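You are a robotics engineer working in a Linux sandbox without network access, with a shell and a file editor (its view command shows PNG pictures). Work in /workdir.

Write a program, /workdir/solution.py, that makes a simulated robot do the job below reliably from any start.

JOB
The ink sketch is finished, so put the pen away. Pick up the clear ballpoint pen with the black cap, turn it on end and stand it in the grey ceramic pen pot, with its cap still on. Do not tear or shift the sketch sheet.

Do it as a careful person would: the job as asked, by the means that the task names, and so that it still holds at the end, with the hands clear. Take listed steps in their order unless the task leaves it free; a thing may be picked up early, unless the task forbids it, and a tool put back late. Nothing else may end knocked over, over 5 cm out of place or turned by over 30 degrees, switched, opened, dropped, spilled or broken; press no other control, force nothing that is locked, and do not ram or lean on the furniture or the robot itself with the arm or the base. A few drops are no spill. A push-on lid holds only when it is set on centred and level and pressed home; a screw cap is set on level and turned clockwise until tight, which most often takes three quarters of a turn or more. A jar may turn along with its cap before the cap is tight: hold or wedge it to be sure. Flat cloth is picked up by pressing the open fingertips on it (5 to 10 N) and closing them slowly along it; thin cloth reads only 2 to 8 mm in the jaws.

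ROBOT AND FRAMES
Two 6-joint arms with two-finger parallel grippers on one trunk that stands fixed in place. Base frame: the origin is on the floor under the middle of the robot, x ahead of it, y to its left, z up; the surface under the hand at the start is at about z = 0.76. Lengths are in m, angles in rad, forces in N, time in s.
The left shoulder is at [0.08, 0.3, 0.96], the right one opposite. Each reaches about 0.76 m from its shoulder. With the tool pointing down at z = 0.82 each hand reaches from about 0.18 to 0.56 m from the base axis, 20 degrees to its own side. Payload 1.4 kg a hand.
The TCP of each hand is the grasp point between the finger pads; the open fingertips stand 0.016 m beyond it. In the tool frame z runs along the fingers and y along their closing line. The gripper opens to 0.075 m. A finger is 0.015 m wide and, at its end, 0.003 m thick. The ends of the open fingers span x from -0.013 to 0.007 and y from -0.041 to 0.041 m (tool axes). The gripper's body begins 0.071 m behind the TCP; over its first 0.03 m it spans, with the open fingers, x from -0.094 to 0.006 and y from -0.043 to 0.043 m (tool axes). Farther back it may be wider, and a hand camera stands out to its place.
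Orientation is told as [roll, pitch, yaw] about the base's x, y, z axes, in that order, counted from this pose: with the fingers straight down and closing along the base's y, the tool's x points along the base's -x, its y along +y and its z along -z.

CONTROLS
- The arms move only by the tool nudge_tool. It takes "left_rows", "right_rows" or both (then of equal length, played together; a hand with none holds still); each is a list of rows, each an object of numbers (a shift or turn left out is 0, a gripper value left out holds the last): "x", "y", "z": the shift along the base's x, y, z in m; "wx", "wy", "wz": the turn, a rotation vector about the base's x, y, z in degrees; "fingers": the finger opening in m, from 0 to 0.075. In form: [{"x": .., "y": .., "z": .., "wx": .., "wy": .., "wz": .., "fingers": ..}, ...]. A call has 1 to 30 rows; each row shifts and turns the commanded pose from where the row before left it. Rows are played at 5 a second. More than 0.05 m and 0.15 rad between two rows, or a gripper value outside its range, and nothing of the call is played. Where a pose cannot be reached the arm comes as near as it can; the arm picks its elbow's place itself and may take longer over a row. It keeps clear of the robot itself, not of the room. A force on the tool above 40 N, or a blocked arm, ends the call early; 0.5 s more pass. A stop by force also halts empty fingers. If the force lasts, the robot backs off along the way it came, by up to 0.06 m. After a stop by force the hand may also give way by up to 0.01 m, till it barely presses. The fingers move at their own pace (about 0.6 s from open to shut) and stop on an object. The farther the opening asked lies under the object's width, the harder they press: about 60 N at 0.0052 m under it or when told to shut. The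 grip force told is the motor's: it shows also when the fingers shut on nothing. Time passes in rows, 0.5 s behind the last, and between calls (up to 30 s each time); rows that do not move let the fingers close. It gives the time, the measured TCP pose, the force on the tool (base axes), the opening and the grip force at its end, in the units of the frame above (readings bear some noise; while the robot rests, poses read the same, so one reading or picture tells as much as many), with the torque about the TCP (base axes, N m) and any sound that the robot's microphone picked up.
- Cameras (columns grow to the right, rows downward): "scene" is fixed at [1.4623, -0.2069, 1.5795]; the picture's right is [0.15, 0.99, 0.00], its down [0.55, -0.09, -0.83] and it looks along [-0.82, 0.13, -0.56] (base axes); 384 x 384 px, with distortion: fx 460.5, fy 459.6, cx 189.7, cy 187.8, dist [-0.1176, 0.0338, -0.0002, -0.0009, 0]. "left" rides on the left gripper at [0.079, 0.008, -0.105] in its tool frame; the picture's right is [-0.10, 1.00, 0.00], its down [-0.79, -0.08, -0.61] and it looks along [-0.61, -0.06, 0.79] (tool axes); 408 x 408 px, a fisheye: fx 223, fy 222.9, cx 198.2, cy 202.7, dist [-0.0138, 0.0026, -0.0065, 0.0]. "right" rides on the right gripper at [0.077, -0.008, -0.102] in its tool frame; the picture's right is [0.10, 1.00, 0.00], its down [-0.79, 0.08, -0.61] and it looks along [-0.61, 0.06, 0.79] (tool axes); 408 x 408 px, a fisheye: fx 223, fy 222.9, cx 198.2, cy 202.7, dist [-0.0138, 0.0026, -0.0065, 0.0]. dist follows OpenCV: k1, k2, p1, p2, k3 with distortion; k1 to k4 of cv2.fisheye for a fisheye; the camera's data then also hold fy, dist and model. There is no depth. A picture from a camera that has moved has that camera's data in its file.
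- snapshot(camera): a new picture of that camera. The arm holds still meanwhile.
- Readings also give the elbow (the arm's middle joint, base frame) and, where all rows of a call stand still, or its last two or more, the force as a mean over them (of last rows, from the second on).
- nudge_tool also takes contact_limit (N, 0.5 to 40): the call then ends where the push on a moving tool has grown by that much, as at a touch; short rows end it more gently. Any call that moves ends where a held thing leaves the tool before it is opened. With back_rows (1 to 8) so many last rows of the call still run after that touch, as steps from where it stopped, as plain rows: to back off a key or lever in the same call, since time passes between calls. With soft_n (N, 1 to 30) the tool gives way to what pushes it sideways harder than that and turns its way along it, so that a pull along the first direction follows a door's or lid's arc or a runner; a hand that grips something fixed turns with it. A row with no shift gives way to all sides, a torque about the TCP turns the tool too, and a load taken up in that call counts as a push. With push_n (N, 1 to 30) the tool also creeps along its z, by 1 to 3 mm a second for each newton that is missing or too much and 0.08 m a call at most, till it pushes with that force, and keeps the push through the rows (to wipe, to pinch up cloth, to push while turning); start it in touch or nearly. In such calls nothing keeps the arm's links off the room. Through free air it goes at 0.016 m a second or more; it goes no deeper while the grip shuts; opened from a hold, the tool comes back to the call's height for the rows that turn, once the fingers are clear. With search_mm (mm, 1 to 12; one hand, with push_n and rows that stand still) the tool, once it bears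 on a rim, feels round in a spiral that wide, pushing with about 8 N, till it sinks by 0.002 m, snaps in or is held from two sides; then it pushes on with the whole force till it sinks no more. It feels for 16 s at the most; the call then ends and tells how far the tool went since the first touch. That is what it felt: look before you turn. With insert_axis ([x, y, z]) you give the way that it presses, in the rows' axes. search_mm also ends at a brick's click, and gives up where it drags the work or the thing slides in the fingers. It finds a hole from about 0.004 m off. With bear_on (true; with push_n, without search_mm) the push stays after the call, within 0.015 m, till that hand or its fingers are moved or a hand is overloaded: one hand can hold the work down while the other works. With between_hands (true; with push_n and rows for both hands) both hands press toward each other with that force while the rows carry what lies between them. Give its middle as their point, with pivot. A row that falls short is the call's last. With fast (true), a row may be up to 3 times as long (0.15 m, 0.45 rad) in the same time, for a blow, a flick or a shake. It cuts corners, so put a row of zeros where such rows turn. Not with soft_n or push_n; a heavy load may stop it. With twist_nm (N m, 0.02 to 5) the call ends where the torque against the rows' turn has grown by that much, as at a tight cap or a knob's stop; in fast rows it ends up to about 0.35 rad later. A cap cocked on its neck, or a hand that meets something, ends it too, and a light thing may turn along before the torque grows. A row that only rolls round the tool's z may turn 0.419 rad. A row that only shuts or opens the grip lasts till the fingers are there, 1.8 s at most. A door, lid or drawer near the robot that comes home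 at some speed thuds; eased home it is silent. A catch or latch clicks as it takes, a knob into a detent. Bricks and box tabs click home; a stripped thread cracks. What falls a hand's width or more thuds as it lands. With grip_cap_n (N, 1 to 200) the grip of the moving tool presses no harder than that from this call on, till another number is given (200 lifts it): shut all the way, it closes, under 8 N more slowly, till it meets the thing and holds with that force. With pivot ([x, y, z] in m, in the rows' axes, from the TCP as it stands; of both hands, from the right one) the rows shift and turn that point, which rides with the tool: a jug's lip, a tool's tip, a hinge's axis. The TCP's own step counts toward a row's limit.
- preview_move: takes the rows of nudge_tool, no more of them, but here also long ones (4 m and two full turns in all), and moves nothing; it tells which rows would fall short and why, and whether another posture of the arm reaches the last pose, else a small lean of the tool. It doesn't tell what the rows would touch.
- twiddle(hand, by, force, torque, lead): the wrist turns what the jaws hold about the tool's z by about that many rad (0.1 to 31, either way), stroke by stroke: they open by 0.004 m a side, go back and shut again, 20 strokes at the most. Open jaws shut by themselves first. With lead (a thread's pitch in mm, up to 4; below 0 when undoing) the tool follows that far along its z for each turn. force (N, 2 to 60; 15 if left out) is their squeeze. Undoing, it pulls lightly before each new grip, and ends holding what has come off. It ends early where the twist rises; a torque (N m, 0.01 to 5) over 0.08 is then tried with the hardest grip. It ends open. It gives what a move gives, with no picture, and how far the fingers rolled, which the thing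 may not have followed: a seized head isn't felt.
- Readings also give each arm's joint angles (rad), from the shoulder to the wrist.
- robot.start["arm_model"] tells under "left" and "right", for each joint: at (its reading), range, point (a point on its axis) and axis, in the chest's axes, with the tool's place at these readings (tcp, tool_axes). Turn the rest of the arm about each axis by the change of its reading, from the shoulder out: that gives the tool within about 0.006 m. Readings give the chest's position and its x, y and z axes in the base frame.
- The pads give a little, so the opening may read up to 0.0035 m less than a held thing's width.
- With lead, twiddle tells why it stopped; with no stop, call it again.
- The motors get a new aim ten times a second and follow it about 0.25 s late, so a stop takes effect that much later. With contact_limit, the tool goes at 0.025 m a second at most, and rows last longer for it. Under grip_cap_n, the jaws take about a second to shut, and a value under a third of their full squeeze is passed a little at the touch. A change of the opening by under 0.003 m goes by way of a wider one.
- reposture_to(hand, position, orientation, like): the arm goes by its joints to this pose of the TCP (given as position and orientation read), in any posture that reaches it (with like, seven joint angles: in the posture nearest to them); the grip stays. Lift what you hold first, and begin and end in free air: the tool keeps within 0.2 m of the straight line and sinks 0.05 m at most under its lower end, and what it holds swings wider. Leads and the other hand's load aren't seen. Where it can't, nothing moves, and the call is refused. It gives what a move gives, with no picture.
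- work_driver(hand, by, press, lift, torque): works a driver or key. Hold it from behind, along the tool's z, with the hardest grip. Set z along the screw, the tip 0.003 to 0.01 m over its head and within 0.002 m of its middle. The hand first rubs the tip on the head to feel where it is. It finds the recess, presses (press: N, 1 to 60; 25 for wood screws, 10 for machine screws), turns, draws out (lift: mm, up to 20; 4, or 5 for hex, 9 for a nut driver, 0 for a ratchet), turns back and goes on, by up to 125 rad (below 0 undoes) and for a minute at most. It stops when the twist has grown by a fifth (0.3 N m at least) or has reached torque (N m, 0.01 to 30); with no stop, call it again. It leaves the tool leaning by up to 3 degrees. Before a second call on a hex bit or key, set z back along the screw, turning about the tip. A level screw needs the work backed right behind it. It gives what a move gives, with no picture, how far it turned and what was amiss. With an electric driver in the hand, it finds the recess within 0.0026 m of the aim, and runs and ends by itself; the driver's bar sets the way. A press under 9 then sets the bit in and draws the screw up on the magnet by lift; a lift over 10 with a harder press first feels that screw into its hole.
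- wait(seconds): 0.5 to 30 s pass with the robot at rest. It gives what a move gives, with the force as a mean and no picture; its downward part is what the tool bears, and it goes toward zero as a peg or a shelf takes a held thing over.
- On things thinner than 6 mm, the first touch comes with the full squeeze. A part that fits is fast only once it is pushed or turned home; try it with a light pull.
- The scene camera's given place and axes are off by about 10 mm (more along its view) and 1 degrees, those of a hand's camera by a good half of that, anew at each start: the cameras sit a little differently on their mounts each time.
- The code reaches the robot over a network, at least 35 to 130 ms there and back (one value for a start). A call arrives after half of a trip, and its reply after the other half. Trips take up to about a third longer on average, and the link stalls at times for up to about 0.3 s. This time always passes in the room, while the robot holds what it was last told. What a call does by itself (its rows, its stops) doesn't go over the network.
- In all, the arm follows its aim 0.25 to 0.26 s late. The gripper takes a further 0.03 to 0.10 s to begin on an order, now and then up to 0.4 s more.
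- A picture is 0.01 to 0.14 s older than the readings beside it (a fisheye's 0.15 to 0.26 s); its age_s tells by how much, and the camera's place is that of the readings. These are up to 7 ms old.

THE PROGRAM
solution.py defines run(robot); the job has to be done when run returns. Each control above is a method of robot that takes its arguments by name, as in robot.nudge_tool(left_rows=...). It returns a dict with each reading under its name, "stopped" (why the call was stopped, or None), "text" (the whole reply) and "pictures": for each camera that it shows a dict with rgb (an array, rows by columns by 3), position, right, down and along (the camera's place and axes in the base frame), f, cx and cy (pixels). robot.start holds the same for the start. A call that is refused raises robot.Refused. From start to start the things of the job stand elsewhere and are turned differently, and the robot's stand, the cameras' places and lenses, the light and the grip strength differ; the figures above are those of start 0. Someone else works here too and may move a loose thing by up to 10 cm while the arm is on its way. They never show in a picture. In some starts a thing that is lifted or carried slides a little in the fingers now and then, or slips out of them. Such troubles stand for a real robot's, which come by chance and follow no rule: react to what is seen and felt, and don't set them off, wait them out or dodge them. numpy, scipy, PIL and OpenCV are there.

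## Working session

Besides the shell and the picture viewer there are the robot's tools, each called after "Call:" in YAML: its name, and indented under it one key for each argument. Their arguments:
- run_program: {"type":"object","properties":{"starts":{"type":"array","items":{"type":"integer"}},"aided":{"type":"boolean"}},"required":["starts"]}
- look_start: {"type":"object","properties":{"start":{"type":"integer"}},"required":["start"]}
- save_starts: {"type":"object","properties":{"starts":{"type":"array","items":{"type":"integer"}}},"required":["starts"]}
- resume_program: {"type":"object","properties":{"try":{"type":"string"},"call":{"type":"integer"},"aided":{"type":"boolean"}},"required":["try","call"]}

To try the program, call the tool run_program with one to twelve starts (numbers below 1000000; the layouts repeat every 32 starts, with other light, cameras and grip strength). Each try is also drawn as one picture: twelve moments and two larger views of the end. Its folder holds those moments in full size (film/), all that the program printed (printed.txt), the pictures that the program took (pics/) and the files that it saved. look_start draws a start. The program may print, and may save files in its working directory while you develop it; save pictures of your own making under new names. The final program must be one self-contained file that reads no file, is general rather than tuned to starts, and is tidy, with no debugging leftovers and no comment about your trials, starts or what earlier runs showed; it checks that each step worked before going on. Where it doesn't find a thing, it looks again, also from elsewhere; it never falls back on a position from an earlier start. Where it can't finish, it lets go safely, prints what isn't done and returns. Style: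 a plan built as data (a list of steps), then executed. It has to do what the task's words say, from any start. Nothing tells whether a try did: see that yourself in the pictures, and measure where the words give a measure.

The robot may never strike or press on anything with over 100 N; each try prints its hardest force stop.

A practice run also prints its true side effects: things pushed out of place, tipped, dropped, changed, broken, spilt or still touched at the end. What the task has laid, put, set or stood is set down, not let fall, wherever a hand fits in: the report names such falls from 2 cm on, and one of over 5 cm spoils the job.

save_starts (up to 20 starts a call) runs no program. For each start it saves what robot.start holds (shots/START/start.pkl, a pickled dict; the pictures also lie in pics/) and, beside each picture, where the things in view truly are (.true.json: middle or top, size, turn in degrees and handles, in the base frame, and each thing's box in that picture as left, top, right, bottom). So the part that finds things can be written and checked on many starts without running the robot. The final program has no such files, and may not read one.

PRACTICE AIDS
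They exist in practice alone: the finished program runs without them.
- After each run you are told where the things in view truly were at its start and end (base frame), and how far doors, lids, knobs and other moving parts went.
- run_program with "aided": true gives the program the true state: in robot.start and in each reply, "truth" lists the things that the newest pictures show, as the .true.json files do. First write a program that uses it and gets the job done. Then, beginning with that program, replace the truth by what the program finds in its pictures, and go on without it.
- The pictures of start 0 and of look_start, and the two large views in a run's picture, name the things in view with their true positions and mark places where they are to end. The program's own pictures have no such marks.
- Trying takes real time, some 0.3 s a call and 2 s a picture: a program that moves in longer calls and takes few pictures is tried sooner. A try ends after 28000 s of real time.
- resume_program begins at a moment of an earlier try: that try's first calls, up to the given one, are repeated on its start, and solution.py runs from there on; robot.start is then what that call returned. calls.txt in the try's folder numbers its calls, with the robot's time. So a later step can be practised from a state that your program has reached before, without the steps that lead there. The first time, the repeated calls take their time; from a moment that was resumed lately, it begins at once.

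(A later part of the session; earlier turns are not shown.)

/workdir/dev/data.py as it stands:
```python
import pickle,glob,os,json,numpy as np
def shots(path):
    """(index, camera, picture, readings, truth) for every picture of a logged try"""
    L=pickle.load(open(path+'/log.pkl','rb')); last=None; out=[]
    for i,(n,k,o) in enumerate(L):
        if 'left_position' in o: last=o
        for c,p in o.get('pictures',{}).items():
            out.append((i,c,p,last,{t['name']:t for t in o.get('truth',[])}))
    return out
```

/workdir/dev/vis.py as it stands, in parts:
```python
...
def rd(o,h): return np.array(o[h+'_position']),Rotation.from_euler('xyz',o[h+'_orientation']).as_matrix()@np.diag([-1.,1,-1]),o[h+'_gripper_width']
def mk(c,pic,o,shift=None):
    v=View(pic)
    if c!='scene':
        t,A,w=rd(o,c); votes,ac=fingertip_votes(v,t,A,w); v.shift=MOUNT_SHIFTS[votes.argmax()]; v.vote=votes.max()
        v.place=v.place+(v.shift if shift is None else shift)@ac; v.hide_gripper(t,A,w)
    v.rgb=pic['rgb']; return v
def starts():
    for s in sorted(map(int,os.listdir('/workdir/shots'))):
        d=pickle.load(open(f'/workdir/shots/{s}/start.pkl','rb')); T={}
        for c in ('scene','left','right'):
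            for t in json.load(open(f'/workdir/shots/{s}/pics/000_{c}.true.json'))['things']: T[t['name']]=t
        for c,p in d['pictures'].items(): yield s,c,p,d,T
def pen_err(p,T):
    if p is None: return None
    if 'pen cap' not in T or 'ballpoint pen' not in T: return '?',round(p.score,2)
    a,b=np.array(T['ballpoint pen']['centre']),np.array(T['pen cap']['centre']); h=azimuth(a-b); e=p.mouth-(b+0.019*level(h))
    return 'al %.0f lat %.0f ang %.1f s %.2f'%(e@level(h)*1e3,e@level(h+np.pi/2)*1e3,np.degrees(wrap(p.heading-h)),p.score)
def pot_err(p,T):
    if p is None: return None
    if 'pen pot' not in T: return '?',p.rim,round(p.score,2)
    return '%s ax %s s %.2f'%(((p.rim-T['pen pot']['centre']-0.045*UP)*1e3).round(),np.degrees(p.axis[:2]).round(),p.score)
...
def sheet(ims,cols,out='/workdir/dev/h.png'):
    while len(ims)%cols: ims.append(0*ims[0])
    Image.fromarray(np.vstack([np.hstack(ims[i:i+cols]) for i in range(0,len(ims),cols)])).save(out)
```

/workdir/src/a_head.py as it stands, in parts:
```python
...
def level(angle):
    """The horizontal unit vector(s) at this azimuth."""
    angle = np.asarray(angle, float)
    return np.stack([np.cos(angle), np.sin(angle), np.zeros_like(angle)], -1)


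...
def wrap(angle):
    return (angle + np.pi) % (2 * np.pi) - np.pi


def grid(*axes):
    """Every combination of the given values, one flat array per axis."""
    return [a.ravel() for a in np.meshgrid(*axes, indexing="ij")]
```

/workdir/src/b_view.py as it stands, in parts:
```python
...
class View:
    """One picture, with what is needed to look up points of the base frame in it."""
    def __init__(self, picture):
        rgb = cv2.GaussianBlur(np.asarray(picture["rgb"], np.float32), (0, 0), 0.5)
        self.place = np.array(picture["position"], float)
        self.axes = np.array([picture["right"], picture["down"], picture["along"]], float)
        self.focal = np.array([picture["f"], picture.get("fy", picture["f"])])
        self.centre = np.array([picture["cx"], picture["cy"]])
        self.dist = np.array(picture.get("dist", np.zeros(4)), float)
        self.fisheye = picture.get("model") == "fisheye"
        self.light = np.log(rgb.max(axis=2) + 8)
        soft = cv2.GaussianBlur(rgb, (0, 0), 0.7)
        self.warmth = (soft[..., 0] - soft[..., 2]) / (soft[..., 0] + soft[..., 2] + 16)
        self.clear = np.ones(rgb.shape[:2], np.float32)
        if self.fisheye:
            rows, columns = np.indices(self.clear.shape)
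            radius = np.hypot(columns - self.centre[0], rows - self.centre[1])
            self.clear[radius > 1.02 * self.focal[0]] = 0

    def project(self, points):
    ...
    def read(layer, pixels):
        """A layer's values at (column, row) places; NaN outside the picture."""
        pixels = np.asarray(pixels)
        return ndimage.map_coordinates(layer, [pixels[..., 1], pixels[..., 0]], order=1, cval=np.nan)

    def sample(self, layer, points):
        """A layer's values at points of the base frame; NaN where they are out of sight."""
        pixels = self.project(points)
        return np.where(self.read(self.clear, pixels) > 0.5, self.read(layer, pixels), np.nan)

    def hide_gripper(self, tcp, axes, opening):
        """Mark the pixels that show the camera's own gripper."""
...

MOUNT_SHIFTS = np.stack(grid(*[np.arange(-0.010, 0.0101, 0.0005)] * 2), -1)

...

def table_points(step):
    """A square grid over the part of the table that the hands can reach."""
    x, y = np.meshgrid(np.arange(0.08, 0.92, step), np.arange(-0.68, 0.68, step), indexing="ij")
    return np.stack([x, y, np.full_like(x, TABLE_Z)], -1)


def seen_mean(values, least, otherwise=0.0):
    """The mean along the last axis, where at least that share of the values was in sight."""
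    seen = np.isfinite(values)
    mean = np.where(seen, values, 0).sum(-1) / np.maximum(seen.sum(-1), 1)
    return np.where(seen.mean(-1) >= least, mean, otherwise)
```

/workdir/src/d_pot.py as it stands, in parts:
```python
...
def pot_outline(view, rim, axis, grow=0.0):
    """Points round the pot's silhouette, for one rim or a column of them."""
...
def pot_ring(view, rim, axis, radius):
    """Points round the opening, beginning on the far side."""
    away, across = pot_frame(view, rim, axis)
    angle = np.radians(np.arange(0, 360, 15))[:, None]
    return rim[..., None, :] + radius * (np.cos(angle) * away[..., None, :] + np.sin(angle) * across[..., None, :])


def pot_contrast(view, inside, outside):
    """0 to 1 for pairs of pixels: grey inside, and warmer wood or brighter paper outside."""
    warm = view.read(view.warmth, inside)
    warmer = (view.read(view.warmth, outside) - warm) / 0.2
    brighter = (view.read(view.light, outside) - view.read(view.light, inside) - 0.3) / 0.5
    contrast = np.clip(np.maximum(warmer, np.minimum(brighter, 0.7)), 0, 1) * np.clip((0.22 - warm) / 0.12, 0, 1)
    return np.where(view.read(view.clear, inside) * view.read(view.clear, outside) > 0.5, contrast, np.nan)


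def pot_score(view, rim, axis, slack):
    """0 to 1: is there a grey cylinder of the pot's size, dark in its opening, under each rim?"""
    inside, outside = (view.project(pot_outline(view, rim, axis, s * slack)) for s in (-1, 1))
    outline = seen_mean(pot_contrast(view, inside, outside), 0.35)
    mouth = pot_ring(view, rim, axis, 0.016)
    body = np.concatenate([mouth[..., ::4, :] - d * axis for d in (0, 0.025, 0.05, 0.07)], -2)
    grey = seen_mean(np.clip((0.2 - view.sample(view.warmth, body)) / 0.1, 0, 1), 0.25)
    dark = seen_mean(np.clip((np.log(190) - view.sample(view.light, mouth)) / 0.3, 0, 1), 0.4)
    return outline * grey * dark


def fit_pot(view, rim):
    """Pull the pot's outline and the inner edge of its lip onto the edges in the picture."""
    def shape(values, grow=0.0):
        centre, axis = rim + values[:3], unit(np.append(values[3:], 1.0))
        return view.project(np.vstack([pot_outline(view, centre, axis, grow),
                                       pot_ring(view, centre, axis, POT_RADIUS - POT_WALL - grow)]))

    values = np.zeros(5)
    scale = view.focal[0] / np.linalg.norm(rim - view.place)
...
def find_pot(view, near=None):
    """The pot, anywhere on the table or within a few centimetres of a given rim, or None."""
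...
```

View /workdir/dev/h.png

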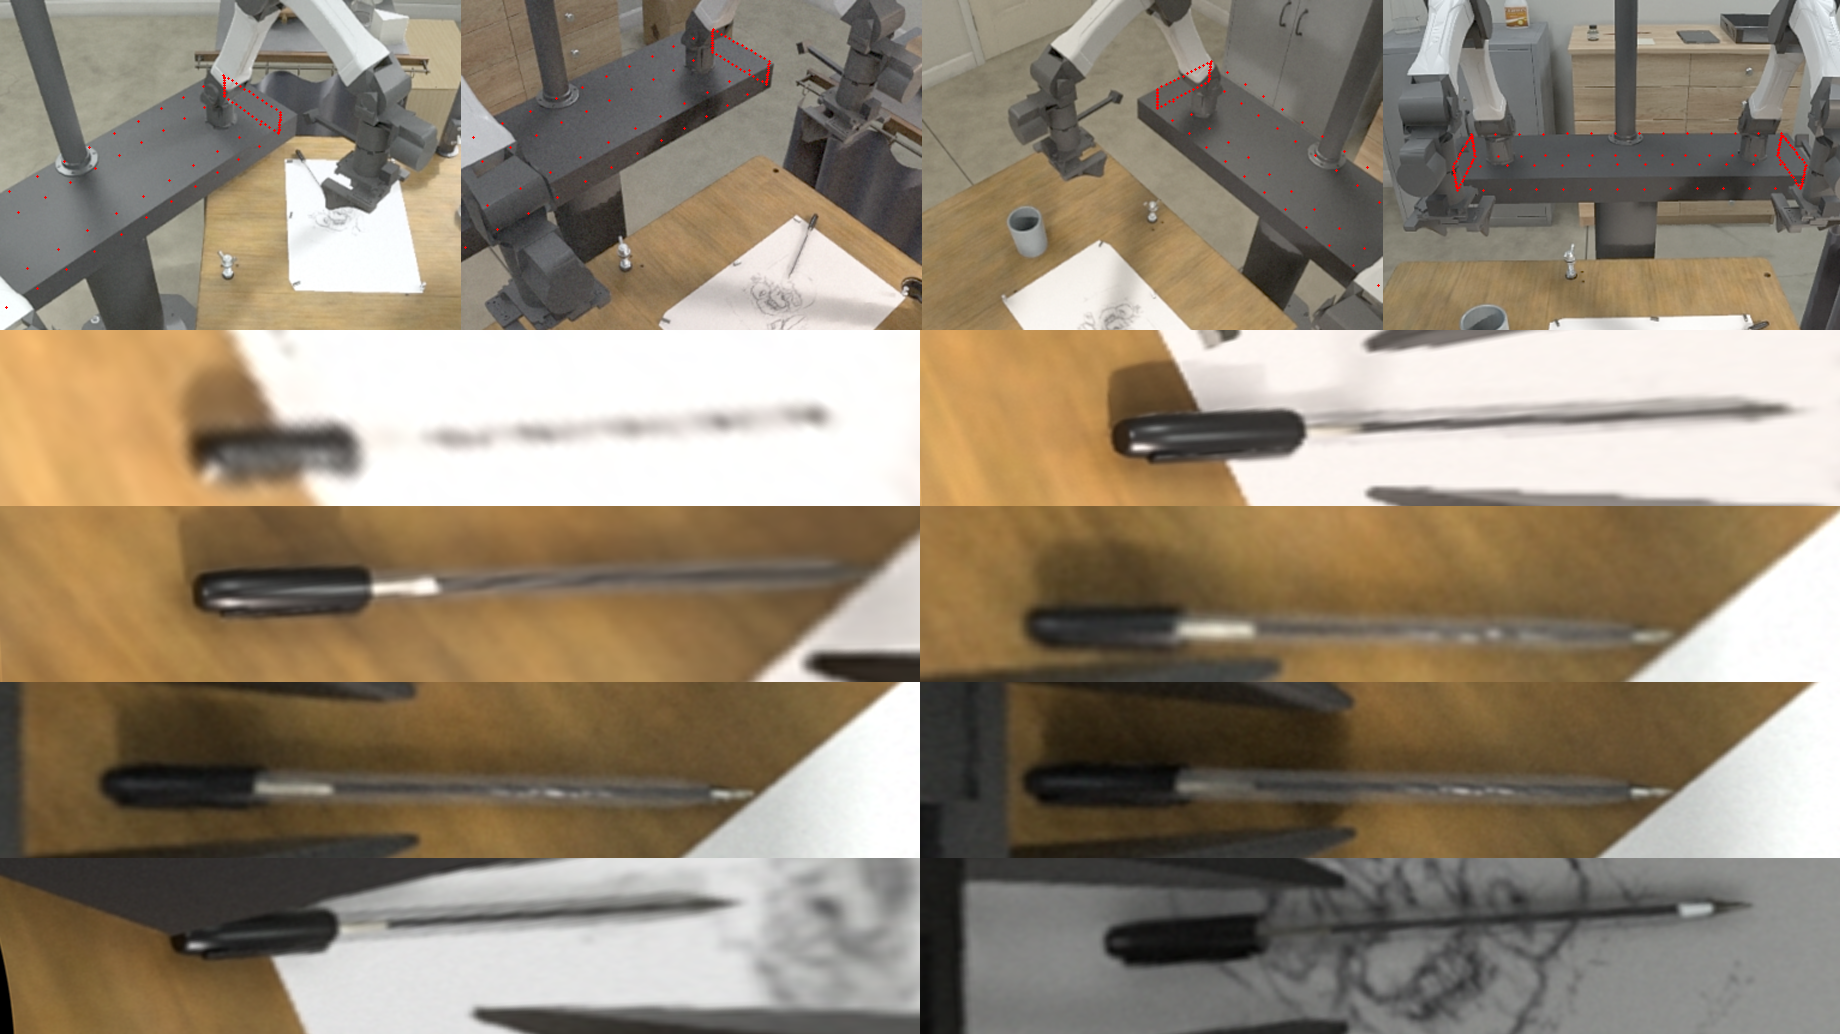

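```bash
cd /workdir; python3 - <<'E'
s=open('src/b_view.py').read()
s=s.replace('''        self.clear = np.ones(rgb.shape[:2], np.float32)
''','''        self.wood = np.clip((self.warmth - 0.2) / 0.08, 0, 1)
        wood_light = np.median(self.light[self.wood == 1]) if (self.wood == 1).any() else np.log(150)
        self.paper = np.clip((np.log(rgb[..., 2] + 8) - wood_light + 0.25) / 0.15, 0, 1)
        self.surface = cv2.morphologyEx(np.maximum(self.wood, self.paper).astype(np.float32),
                                        cv2.MORPH_CLOSE, np.ones((3, 3), np.uint8))
        self.clear = np.ones(rgb.shape[:2], np.float32)
''')
a=s.index('MOUNT_SHIFTS ='); b=s.index('def table_points')
s=s[:a]+'''class Mount:
    """Where a hand's camera really sits, learned from the fingertips in its pictures."""

    SHIFTS = np.stack(grid(*[np.arange(-0.014, 0.0141, 0.001)] * 2, np.arange(-0.016, 0.0161, 0.002)), -1)
    SIGHT = np.array([[0, 1, 0], [0.85, 0, 0.53], [-0.53, 0, 0.85]])    # across and along the view
    PICTURES = 6

    def __init__(self):
        self.votes = np.zeros(len(self.SHIFTS))
        self.count = 0

    def learn(self, view, tcp, axes, opening):
        if self.count >= self.PICTURES or opening < 0.025:
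            return
        gap = opening / 2
        share = np.linspace(0.05, 1, 6)[:, None]
        outer = (1 - share) * [0.002, gap + 0.002, 0.017] + share * [0.006, gap + 0.007, -0.012]
        inner = (1 - share) * [0.000, gap, 0.016] + share * [-0.026, gap, -0.004]
        outline = np.vstack([outer, inner, np.tile([0.002, gap + 0.001, 0.0175], (2, 1))])
        outward = np.repeat([[0, 0.0009, 0], [0, -0.0009, 0], [0.001, 0, 0.001]], [6, 6, 2], axis=0)
        outline, outward = (np.vstack([p, p * [1, -1, 1]]) for p in (outline, outward))
        points = outline - (self.SHIFTS @ self.SIGHT)[:, None]
        outside, inside = (view.read(view.light, view.project(tcp + (points + side * outward) @ axes.T))
                           for side in (1, -1))
        self.votes += np.clip(np.nan_to_num(outside - inside), -0.3, 1.0).mean(axis=1)
        self.count += 1

    @property
    def shift(self):
        """From the camera's given place to its real one, in tool axes."""
        weight = np.clip(self.votes - 0.9 * self.votes.max(), 0, None)
        return weight @ self.SHIFTS @ self.SIGHT / (weight.sum() + 1e-9)


'''+s[b:]
open('src/b_view.py','w').write(s)
E
cat > src/c_pen.py <<'E'
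# ---------------------------------------------------------------- finding the pen

def valley(view, layer, points, sideways):
    """How much lower a layer is at the points than on the lower of their two sides."""
    return np.fmin(view.sample(layer, points + sideways), view.sample(layer, points - sideways)) \
        - view.sample(layer, points)


def pen_score(view, middles, headings, contrast=1.0):
    """0 to 1: is there a black cap at each middle, with a clear, inked barrel running on from it?"""
    along = level(headings)[:, None]
    across = level(headings + np.pi / 2)[:, None]
    middles = middles[:, None]
    pixel = np.linalg.norm(middles - view.place, axis=-1, keepdims=True) / view.focal[0]

    cap = middles + np.linspace(-0.014, 0.014, 5)[:, None] * along
    core = np.fmin(*(view.sample(view.light, cap + side * 0.002 * across) for side in (-1, 1)))
    flank = np.fmin(*(view.sample(view.light, cap + side * (0.008 + pixel) * across) for side in (-1, 1)))
    narrow = seen_mean(np.clip((flank - core) / (0.5 * contrast), 0, 1), 0.5)
    beyond = view.sample(view.light, middles + np.array([-0.034, -0.030, 0.029, 0.033])[:, None] * along)
    short = seen_mean(np.clip((beyond - seen_mean(core, 0.1)[:, None]) / 0.5, 0, 1), 0.5)

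    barrel = middles + np.linspace(0.042, 0.124, 18)[:, None] * along
    ink = valley(view, view.light, barrel, (0.002 + 1.3 * pixel) * across)
    grey = valley(view, view.warmth, barrel, (0.004 + 1.3 * pixel) * across)
    line = seen_mean(np.clip((np.maximum(ink, 0) / 0.25 + np.maximum(grey, 0) / 0.15) / contrast, 0, 1), 0.6)
    return narrow * (0.4 + 0.6 * short) * line


def lies_on_table(view, middle, heading):
    """0 to 1: is there wood or paper on both sides of such a pen?"""
    line = middle + np.linspace(-0.025, 0.14, 20)[:, None] * level(heading)
    sides = [view.sample(view.surface, line + side * 0.016 * level(heading + np.pi / 2)) for side in (-1, 1)]
    return float(np.clip((min(seen_mean(side, 0.25, 0.7) for side in sides) - 0.3) / 0.45, 0, 1))


def dark_spots(view, count):
    """The places on the table that look most like something small and black."""
    step = 0.002
    points = table_points(step) + (PEN_AXIS_Z - TABLE_Z) * UP
    offset = points - view.place
    light = view.sample(view.light, points)
    seen = np.isfinite(light) & (np.hypot(offset[..., 0], offset[..., 1]) < -2.2 * offset[..., 2])
    light = np.where(seen, light, 0).astype(np.float32)
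    closed = cv2.morphologyEx(light, cv2.MORPH_CLOSE, cv2.getStructuringElement(cv2.MORPH_ELLIPSE, (13, 13)))
    dark = ndimage.gaussian_filter(np.clip(closed - light, 0, 1.2) * seen, 0.005 / step)
    surface = ndimage.uniform_filter(np.where(seen, view.sample(view.surface, points), 0.5), 21)
    dark *= np.clip((surface - 0.3) / 0.35, 0, 1)
    peaks = (dark == ndimage.maximum_filter(dark, 7)) & (dark > 0.15)
    return points[peaks][np.argsort(-dark[peaks])[:count]]


def best_pen_near(view, middle, headings, forward, sideways, contrast=1.0):
    heading, a, b = grid(headings, forward, sideways)
    middles = middle + a[:, None] * level(heading) + b[:, None] * level(heading + np.pi / 2)
    scores = pen_score(view, middles, heading, contrast)
    best = np.argmax(scores)
    return middles[best], heading[best], scores[best]


def cap_middle(view, middle, heading):
    """Slide a cap's length along the pen to where it covers the dark stretch best."""
    along, across = level(heading), level(heading + np.pi / 2)
    stations = np.arange(-0.050, 0.0501, 0.001)
    strip = middle + stations[:, None, None] * along + np.linspace(-0.002, 0.002, 5)[:, None] * across
    light = seen_mean(view.sample(view.light, strip), 0.5, np.nan)
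    if np.isfinite(light).sum() < 40:
        return middle
    black, bright = np.nanpercentile(light, [20, 85])
    dark = np.nan_to_num(np.clip(2 - 4 * (light - black) / (bright - black + 0.01), -1, 1))
    cover = np.convolve(dark, np.hanning(round(CAP * 1000) + 18) ** 0.3, "same")
    return middle + stations[np.argmax(cover)] * along


def polish_pen(view, middle, heading):
    """The pen's exact place, from a rough one."""
    middle, heading, _ = best_pen_near(view, middle, heading + np.radians(np.arange(-3, 3.1, 0.75)),
                                       [-0.006, 0, 0.006], np.arange(-0.004, 0.0041, 0.001), 2.0)
    middle, heading, _ = best_pen_near(view, cap_middle(view, middle, heading),
                                       heading + np.radians(np.arange(-1.5, 1.6, 0.25)),
                                       [0], np.arange(-0.002, 0.0021, 0.0005), 4.0)
    score = float(pen_score(view, middle[None], np.array([heading]))[0])
    return Pen(middle + CAP / 2 * level(heading), wrap(heading), score)


def find_pen(view, near=None):
    """The pen where it lies on the table, or None. A place where it was seen last is tried first."""
    if near is not None:
        middle, heading, _ = best_pen_near(
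            view, near.mouth - CAP / 2 * level(near.heading), near.heading + np.radians(np.arange(-9, 9.1, 1.5)),
            np.arange(-0.036, 0.037, 0.009), np.arange(-0.03, 0.031, 0.002))
        pen = polish_pen(view, middle, heading)
        if pen.score > 0.5:
            return pen
    found = []
    for spot in dark_spots(view, 12):
        middle, heading, score = best_pen_near(view, spot, np.radians(np.arange(0, 360, 1.5)),
                                               [-0.008, 0, 0.008], [-0.003, 0, 0.003])
        if score > 0.2:
            pen = polish_pen(view, middle, heading)
            found.append(pen._replace(score=pen.score * lies_on_table(view, middle, heading)))
    pen = max(found, key=lambda p: p.score, default=None)
    return pen if pen and pen.score > 0.55 else None


E
python3 - <<'E'
s=open('/workdir/src/d_pot.py').read()
a=s.index('def pot_contrast'); b=s.index('def fit_pot')
s=s[:a]+'''def pot_score(view, rim, axis, slack):
    """0 to 1: is there a grey cylinder of the pot's size under each rim, standing on the table?"""
    inside, outside = (pot_outline(view, rim, axis, side * slack) for side in (-1, 1))
    warmth = view.sample(view.warmth, inside)
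    warmer = (view.sample(view.warmth, outside) - warmth) / 0.1
    differs = np.abs(view.sample(view.light, outside) - view.sample(view.light, inside)) / 0.4
    edge = np.clip(np.maximum(warmer, np.minimum(differs, 0.7)), 0, 1) * np.clip((0.22 - warmth) / 0.12, 0, 1)
    mouth = pot_ring(view, rim, axis, 0.016)[..., ::3, :]
    body = np.concatenate([mouth - depth * axis for depth in (0, 0.025, 0.05, 0.07)], -2)
    grey = seen_mean(np.clip((0.2 - view.sample(view.warmth, body)) / 0.1, 0, 1), 0.2)
    dark = seen_mean(np.clip((np.log(190) - view.sample(view.light, mouth)) / 0.3, 0, 1), 0.3)
    footing = seen_mean(view.sample(view.surface, outside[..., -11:, :]), 0.3, 0.8)
    return seen_mean(edge, 0.3) * grey * dark * (0.4 + 0.6 * footing)


'''+s[b:]
open('/workdir/src/d_pot.py','w').write(s)
s=open('/workdir/dev/vis.py').read()
a=s.index('def mk('); b=s.index('def starts')
s=s[:a]+'''def mk(c,pic,o,mounts=None):
    v=View(pic)
    if c!='scene':
        m=Mount() if mounts is None else mounts.setdefault(c,Mount())
        t,A,w=rd(o,c); m.learn(v,t,A,w); v.shift=m.shift
        v.place=v.place+A@m.shift; v.hide_gripper(t,A,w)
    v.rgb=pic['rgb']; return v
'''+s[b:]
open('/workdir/dev/vis.py','w').write(s)
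E
cat > src/e_table.py <<'E'
# ---------------------------------------------------------------- free room on the table

class TableMap:
    """How far each place is from the table's edge and from things, as the nearest camera saw it."""

    STEP = 0.004

    def __init__(self, views, pen):
        points = table_points(self.STEP)
        self.origin = points[0, 0]
        nearest = np.full(points.shape[:2], np.inf)
        wood, flat = np.zeros((2,) + nearest.shape, bool)
        for view in views:
            surface = view.sample(view.surface, points)
            distance = np.linalg.norm(points - view.place, axis=-1)
            better = np.isfinite(surface) & (distance < np.minimum(nearest, 0.6))
            nearest[better] = distance[better]
            flat[better] = surface[better] > 0.5
            wood[better] = view.sample(view.wood, points[better]) > 0.5
        self.paper = ndimage.binary_opening(ndimage.binary_closing(flat & ~wood), np.ones((7, 7)))
        free = flat & (wood | ndimage.binary_dilation(self.paper, iterations=2))
        if pen is not None:
            offset = points - pen.mouth
            along, across = offset @ level(pen.heading), offset @ level(pen.heading + np.pi / 2)
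            free |= (np.abs(across) < 0.022) & (along > -CAP - 0.02) & (along < BARREL + 0.02)
        free = ~ndimage.binary_opening(~free, np.ones((2, 2)))
        regions, _ = ndimage.label(ndimage.binary_opening(free, np.ones((7, 7))))
        top = np.zeros(free.shape, np.uint8)
        if regions.any():
            largest = regions == np.argmax(np.bincount(regions.ravel())[1:]) + 1
            cv2.fillConvexPoly(top, cv2.convexHull(np.argwhere(largest)[:, ::-1].astype(np.int32)), 1)
        things = ndimage.binary_erosion(top, iterations=4) & np.isfinite(nearest) & ~free
        bulky = ndimage.binary_opening(things, np.ones((4, 4)))
        self.clearance = ndimage.distance_transform_edt(free & (top > 0)) * self.STEP
        self.headroom = ndimage.distance_transform_edt(~bulky) * self.STEP if bulky.any() else np.ones(free.shape)

    def at(self, layer, points):
        cells = np.moveaxis((np.asarray(points) - self.origin)[..., :2] / self.STEP, -1, 0)
        return ndimage.map_coordinates(layer.astype(float), cells, order=0, mode="nearest")


E
python3 - <<'E'
import sys; sys.path.insert(0,'/workdir/dev')
from vis import *
ims=[]
for r in ('007_start3','007_start5','007_start0','007_start18'):
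  M={}; V=[]; pen=None
  for i,c,pic,o,T in shots('runs/'+r):
    v=mk(c,pic,o,M)
    if 0<i<12: V.append(v)
    if r[-1] in '08' and i>11 or c=='scene' and i: continue
    if c!='scene' and 0<o[c+'_gripper_width']<0.02 and o[c+'_position'][2]<0.9: continue
    p=find_pen(v); q=find_pot(v) if i<12 or i>85 else None
    if p and i<12: pen=p
    if p or q: print(r[-1],i,c[0],(v.shift*1e3).round() if c!='scene' else '','| pen',pen_err(p,T),'| pot',pot_err(q,T))
  m=TableMap(V,pen)
  im=np.stack([np.clip(m.clearance/0.06,0,1),np.clip(m.clearance/0.06,0,1)*(1-.4*m.paper),1-np.clip(m.headroom/0.02,0,1)],-1)
  ims.append(cv2.resize((im[::-1,::-1]*255).astype(np.uint8),None,fx=1.3,fy=1.3))
sheet(ims,4)
E
```

```text
3 0 s  | pen al 129 lat 136 ang 68.5 s 0.71 | pot [-4.  7. -5.] ax [-1. -2.] s 1.00
3 4 r [ 2. -3. -3.] | pen None | pot [22. -2. 10.] ax [-2. -0.] s 1.00
3 6 r [ 2. -3. -3.] | pen None | pot [18. 11. -5.] ax [-1. -3.] s 1.00
3 9 l [-3. -1.  5.] | pen None | pot [-12. -21. -21.] ax [-1. -6.] s 0.89
3 13 l [-3. -1.  5.] | pen al 11 lat 1 ang -2.5 s 1.00 | pot None
3 17 l [-3. -1.  5.] | pen al 14 lat 1 ang -1.7 s 1.00 | pot None
3 22 l [-3. -1.  5.] | pen al 11 lat 1 ang -1.7 s 1.00 | pot None
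3 51 l [-3. -1.  5.] | pen al 14 lat -5 ang -0.8 s 1.00 | pot None
3 53 l [-3. -1.  5.] | pen al 11 lat -4 ang -0.8 s 1.00 | pot None
3 56 r [ 2. -3. -3.] | pen al -16 lat 8 ang 1.5 s 1.00 | pot None
3 59 r [ 2. -3. -2.] | pen al -21 lat 3 ang 1.2 s 1.00 | pot None
3 73 r [ 2. -3. -2.] | pen al -19 lat 3 ang 1.5 s 1.00 | pot None
3 87 r [ 2. -3. -2.] | pen None | pot [ 9. -5. 20.] ax [-1. -0.] s 1.00
3 89 r [ 2. -3. -2.] | pen None | pot [11. -6. 17.] ax [-3.  0.] s 0.88
3 93 r [ 2. -3. -2.] | pen None | pot [ 7. -4. 14.] ax [-3.  1.] s 0.88
3 96 r [ 2. -3. -2.] | pen None | pot [ 7. -4. 13.] ax [-2.  1.] s 0.87
3 114 r [ 2. -3. -2.] | pen None | pot [ 2. -2. 10.] ax [-6.  1.] s 0.74
3 116 r [ 2. -3. -2.] | pen None | pot [ 2. -1. 15.] ax [-5.  1.] s 0.75
3 119 r [ 2. -3. -2.] | pen None | pot [11. -5. 10.] ax [-1.  1.] s 1.00
5 0 s  | pen None | pot [-10.  15.  -7.] ax [-1. -1.] s 1.00
5 0 r [-4.  9.  2.] | pen None | pot [14.  2.  6.] ax [ 1. -0.] s 1.00
5 0 l [-3.  4. -1.] | pen None | pot [-20. -13. -20.] ax [ 3. -4.] s 0.97
5 4 r [-4. 10.  2.] | pen None | pot [18. 14.  2.] ax [ 1. -1.] s 1.00
5 6 r [-4.  9.  2.] | pen None | pot [ 9. 13. -6.] ax [ 2. -2.] s 1.00
5 9 l [-3.  4. -2.] | pen None | pot [-10.  -4. -31.] ax [ 4. -5.] s 1.00
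5 11 l [-3.  4. -2.] | pen al -13 lat 11 ang -5.1 s 0.99 | pot [-24. -19. -31.] ax [ 4. -4.] s 1.00
5 61 l [-3.  3. -1.] | pen al 9 lat 3 ang -4.3 s 1.00 | pot None
5 63 l [-3.  3. -1.] | pen al 8 lat -2 ang -4.5 s 0.74 | pot None
5 66 l [-3.  3. -1.] | pen al 7 lat -4 ang -4.0 s 1.00 | pot None
5 69 l [-3.  3. -1.] | pen al 7 lat -2 ang -4.0 s 0.94 | pot None
5 82 l [-3.  3. -1.] | pen al 2 lat -1 ang -3.0 s 0.99 | pot None
5 96 l [-3.  3. -1.] | pen None | pot [ 18.   6. -22.] ax [ 3. -5.] s 0.82
5 98 l [-3.  3. -1.] | pen None | pot [ 15.   8. -18.] ax [ 2. -5.] s 0.86
5 103 l [-3.  3. -1.] | pen al 231 lat 144 ang 29.2 s 0.79 | pot None
5 106 l [-3.  3. -1.] | pen None | pot [ 15.   6. -14.] ax [ 2. -5.] s 0.83
5 128 l [-3.  3. -1.] | pen None | pot [ -3.  19. -14.] ax [-16.  11.] s 0.56
5 130 l [-3.  3. -1.] | pen None | pot [ 14.   3. -21.] ax [-3. -2.] s 0.82
5 133 l [-3.  3. -1.] | pen None | pot [  7.  12. -20.] ax [ 1. -4.] s 0.86
0 0 s  | pen al 10 lat 19 ang 0.0 s 0.97 | pot [ 1. -1. -9.] ax [-1. -0.] s 1.00
0 4 r [  8.  -6. -11.] | pen al 57 lat -82 ang 4.3 s 0.87 | pot [  7. -12. -26.] ax [5. 5.] s 1.00
0 6 r [  9.  -6. -11.] | pen al 26 lat -46 ang 7.3 s 0.74 | pot [28.  6. -2.] ax [3. 4.] s 1.00
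0 9 l [ 1.  3. -7.] | pen al 27 lat 21 ang -2.0 s 0.97 | pot [  3. -35.  21.] ax [-1. -1.] s 0.93
0 11 l [ 1.  2. -6.] | pen None | pot [  8. -34.   6.] ax [-1. -1.] s 0.97
8 0 s  | pen al 10 lat -14 ang 0.5 s 1.00 | pot [-11. -19.  -1.] ax [-1. -0.] s 1.00
8 0 r [-1.  5. -4.] | pen al 14 lat 17 ang -4.0 s 0.87 | pot [ 8. -2. -6.] ax [-0.  1.] s 0.88
8 0 l [-9. -2.  4.] | pen al -1 lat 14 ang 1.3 s 1.00 | pot None
8 4 r [-1.  5. -4.] | pen al -2 lat 33 ang -5.0 s 0.88 | pot [ 9.  3. -6.] ax [-0. -2.] s 0.95
8 6 r [-1.  5. -4.] | pen None | pot [ -2.  -0. -11.] ax [ 1. -2.] s 0.98
8 9 l [-3.  1. -5.] | pen al 27 lat 32 ang 2.5 s 0.92 | pot [ 40. -17.   9.] ax [-3. -3.] s 0.98
8 11 l [-4.  0. -3.] | pen None | pot [ 40.   1. -21.] ax [-2. -5.] s 1.00
```

View /workdir/dev/h.png

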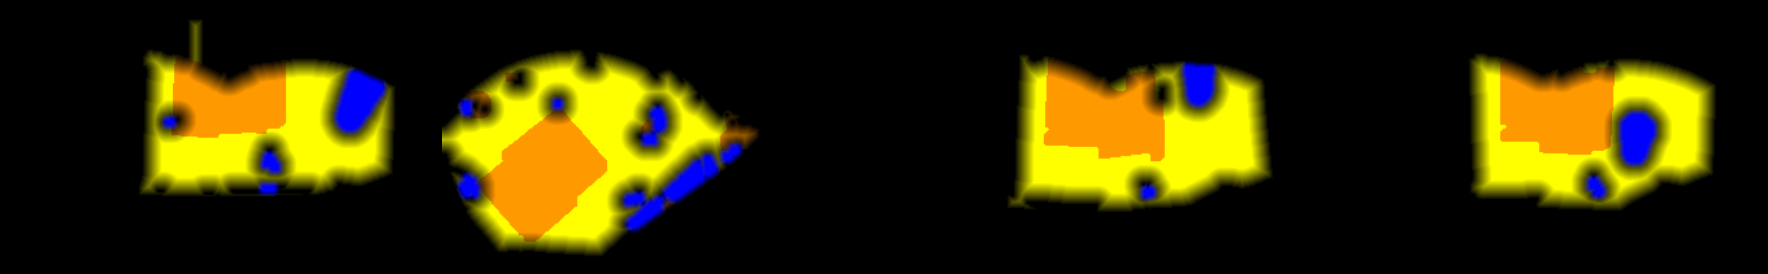

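```bash
cd /workdir && ls -R src dev | head -50 && cat src/a_head.py src/b_view.py
```

```text
dev:
base.py
cam.py
data.py
e1.py
e2.py
e3.py
e4.py
h.png
kin.py
m0.png
m1.png
m2.png
m3.png
mont.py
summ.py
vis.py

src:
a_head.py
b_view.py
c_pen.py
d_pot.py
e_table.py
"""Stand the capped ballpoint pen in the pen pot.

The hands look the table over, a plan is built as a list of steps, and the steps are run.
Where no single hand can both take the pen and reach the pot, the plan has one hand lay the
pen on a free spot of the table from which it is taken again. Every step checks its outcome;
after a setback the robot looks again and plans anew.
"""
from collections import namedtuple

import cv2
import numpy as np
from scipy import ndimage
from scipy.optimize import least_squares
from scipy.spatial.transform import Rotation

TABLE_Z = 0.76
UP = np.array([0.0, 0.0, 1.0])

PEN_AXIS_Z = TABLE_Z + 0.005
BARREL = 0.126                      # from the writing tip to the mouth of the cap
CAP = 0.038
GRIP_TO_TIP = 0.100                 # where the barrel is pinched

POT_RADIUS = 0.035
POT_WALL = 0.004
POT_HEIGHT = 0.090
POT_DEPTH = 0.086

PINCH = 0.012                       # how far beyond the TCP a thing lying on the table is held
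SHOULDER_Y = {"left": 0.3, "right": -0.3}

Pen = namedtuple("Pen", "mouth heading score")      # heading: from the cap toward the tip
Pot = namedtuple("Pot", "rim axis score")           # rim: the middle of the opening


def level(angle):
    """The horizontal unit vector(s) at this azimuth."""
    angle = np.asarray(angle, float)
    return np.stack([np.cos(angle), np.sin(angle), np.zeros_like(angle)], -1)


def azimuth(vector):
    return np.arctan2(vector[..., 1], vector[..., 0])


def unit(vector):
    return vector / (np.linalg.norm(vector, axis=-1, keepdims=True) + 1e-12)


def wrap(angle):
    return (angle + np.pi) % (2 * np.pi) - np.pi


def grid(*axes):
    """Every combination of the given values, one flat array per axis."""
    return [a.ravel() for a in np.meshgrid(*axes, indexing="ij")]


# ---------------------------------------------------------------- pictures

class View:
    """One picture, with what is needed to look up points of the base frame in it."""

    def __init__(self, picture):
        rgb = cv2.GaussianBlur(np.asarray(picture["rgb"], np.float32), (0, 0), 0.5)
        self.place = np.array(picture["position"], float)
        self.axes = np.array([picture["right"], picture["down"], picture["along"]], float)
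        self.focal = np.array([picture["f"], picture.get("fy", picture["f"])])
        self.centre = np.array([picture["cx"], picture["cy"]])
        self.dist = np.array(picture.get("dist", np.zeros(4)), float)
        self.fisheye = picture.get("model") == "fisheye"
        self.light = np.log(rgb.max(axis=2) + 8)
        soft = cv2.GaussianBlur(rgb, (0, 0), 0.7)
        self.warmth = (soft[..., 0] - soft[..., 2]) / (soft[..., 0] + soft[..., 2] + 16)
        self.wood = np.clip((self.warmth - 0.2) / 0.08, 0, 1)
        wood_light = np.median(self.light[self.wood == 1]) if (self.wood == 1).any() else np.log(150)
        self.paper = np.clip((np.log(rgb[..., 2] + 8) - wood_light + 0.25) / 0.15, 0, 1)
        self.surface = cv2.morphologyEx(np.maximum(self.wood, self.paper).astype(np.float32),
                                        cv2.MORPH_CLOSE, np.ones((3, 3), np.uint8))
        self.clear = np.ones(rgb.shape[:2], np.float32)
        if self.fisheye:
            rows, columns = np.indices(self.clear.shape)
            radius = np.hypot(columns - self.centre[0], rows - self.centre[1])
            self.clear[radius > 1.02 * self.focal[0]] = 0

    def project(self, points):
        q = (np.asarray(points) - self.place) @ self.axes.T
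        side = np.hypot(q[..., 0], q[..., 1]) + 1e-9
        angle = np.arctan2(side, q[..., 2])
        if self.fisheye:
            t, terms = np.minimum(angle, 1.4), self.dist[3::-1]
        else:
            t, terms = np.tan(np.minimum(angle, 0.9)), self.dist[1::-1]
        radius = t * np.polyval(np.append(terms, 1.0), t * t)
        return self.centre + self.focal * q[..., :2] * (radius / side)[..., None]

    @staticmethod
    def read(layer, pixels):
        """A layer's values at (column, row) places; NaN outside the picture."""
        pixels = np.asarray(pixels)
        return ndimage.map_coordinates(layer, [pixels[..., 1], pixels[..., 0]], order=1, cval=np.nan)

    def sample(self, layer, points):
        """A layer's values at points of the base frame; NaN where they are out of sight."""
        pixels = self.project(points)
        return np.where(self.read(self.clear, pixels) > 0.5, self.read(layer, pixels), np.nan)

    def hide_gripper(self, tcp, axes, opening):
        """Mark the pixels that show the camera's own gripper."""
        gap = opening / 2
        finger = np.array([[0.002, gap, 0.018], [0.002, gap + 0.003, 0.018], [-0.013, gap, 0.012],
                           [0.007, gap + 0.024, -0.052], [0.007, gap + 0.024, -0.064],
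                           [0.007, gap, -0.064], [-0.07, gap, -0.071], [-0.07, gap + 0.03, -0.071]])
        palm = np.array([[0.007, y, z] for y in (-0.07, -0.03, 0, 0.03, 0.07) for z in (-0.062, -0.14)])
        body = np.zeros(self.clear.shape, np.uint8)
        for part in (finger, finger * [1, -1, 1], palm):
            pixels = self.project(tcp + part @ axes.T).round().astype(np.int32)
            cv2.fillConvexPoly(body, cv2.convexHull(pixels), 1)
        self.clear[cv2.dilate(body, np.ones((3, 3), np.uint8)) > 0] = 0


class Mount:
    """Where a hand's camera really sits, learned from the fingertips in its pictures."""

    SHIFTS = np.stack(grid(*[np.arange(-0.014, 0.0141, 0.001)] * 2, np.arange(-0.016, 0.0161, 0.002)), -1)
    SIGHT = np.array([[0, 1, 0], [0.85, 0, 0.53], [-0.53, 0, 0.85]])    # across and along the view
    PICTURES = 6

    def __init__(self):
        self.votes = np.zeros(len(self.SHIFTS))
        self.count = 0

    def learn(self, view, tcp, axes, opening):
        if self.count >= self.PICTURES or opening < 0.025:
            return
        gap = opening / 2
        share = np.linspace(0.05, 1, 6)[:, None]
        outer = (1 - share) * [0.002, gap + 0.002, 0.017] + share * [0.006, gap + 0.007, -0.012]
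        inner = (1 - share) * [0.000, gap, 0.016] + share * [-0.026, gap, -0.004]
        outline = np.vstack([outer, inner, np.tile([0.002, gap + 0.001, 0.0175], (2, 1))])
        outward = np.repeat([[0, 0.0009, 0], [0, -0.0009, 0], [0.001, 0, 0.001]], [6, 6, 2], axis=0)
        outline, outward = (np.vstack([p, p * [1, -1, 1]]) for p in (outline, outward))
        points = outline - (self.SHIFTS @ self.SIGHT)[:, None]
        outside, inside = (view.read(view.light, view.project(tcp + (points + side * outward) @ axes.T))
                           for side in (1, -1))
        self.votes += np.clip(np.nan_to_num(outside - inside), -0.3, 1.0).mean(axis=1)
        self.count += 1

    @property
    def shift(self):
        """From the camera's given place to its real one, in tool axes."""
        weight = np.clip(self.votes - 0.9 * self.votes.max(), 0, None)
        return weight @ self.SHIFTS @ self.SIGHT / (weight.sum() + 1e-9)


def table_points(step):
    """A square grid over the part of the table that the hands can reach."""
    x, y = np.meshgrid(np.arange(0.08, 0.92, step), np.arange(-0.68, 0.68, step), indexing="ij")
    return np.stack([x, y, np.full_like(x, TABLE_Z)], -1)


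def seen_mean(values, least, otherwise=0.0):
    """The mean along the last axis, where at least that share of the values was in sight."""
    seen = np.isfinite(values)
    mean = np.where(seen, values, 0).sum(-1) / np.maximum(seen.sum(-1), 1)
    return np.where(seen.mean(-1) >= least, mean, otherwise)
```

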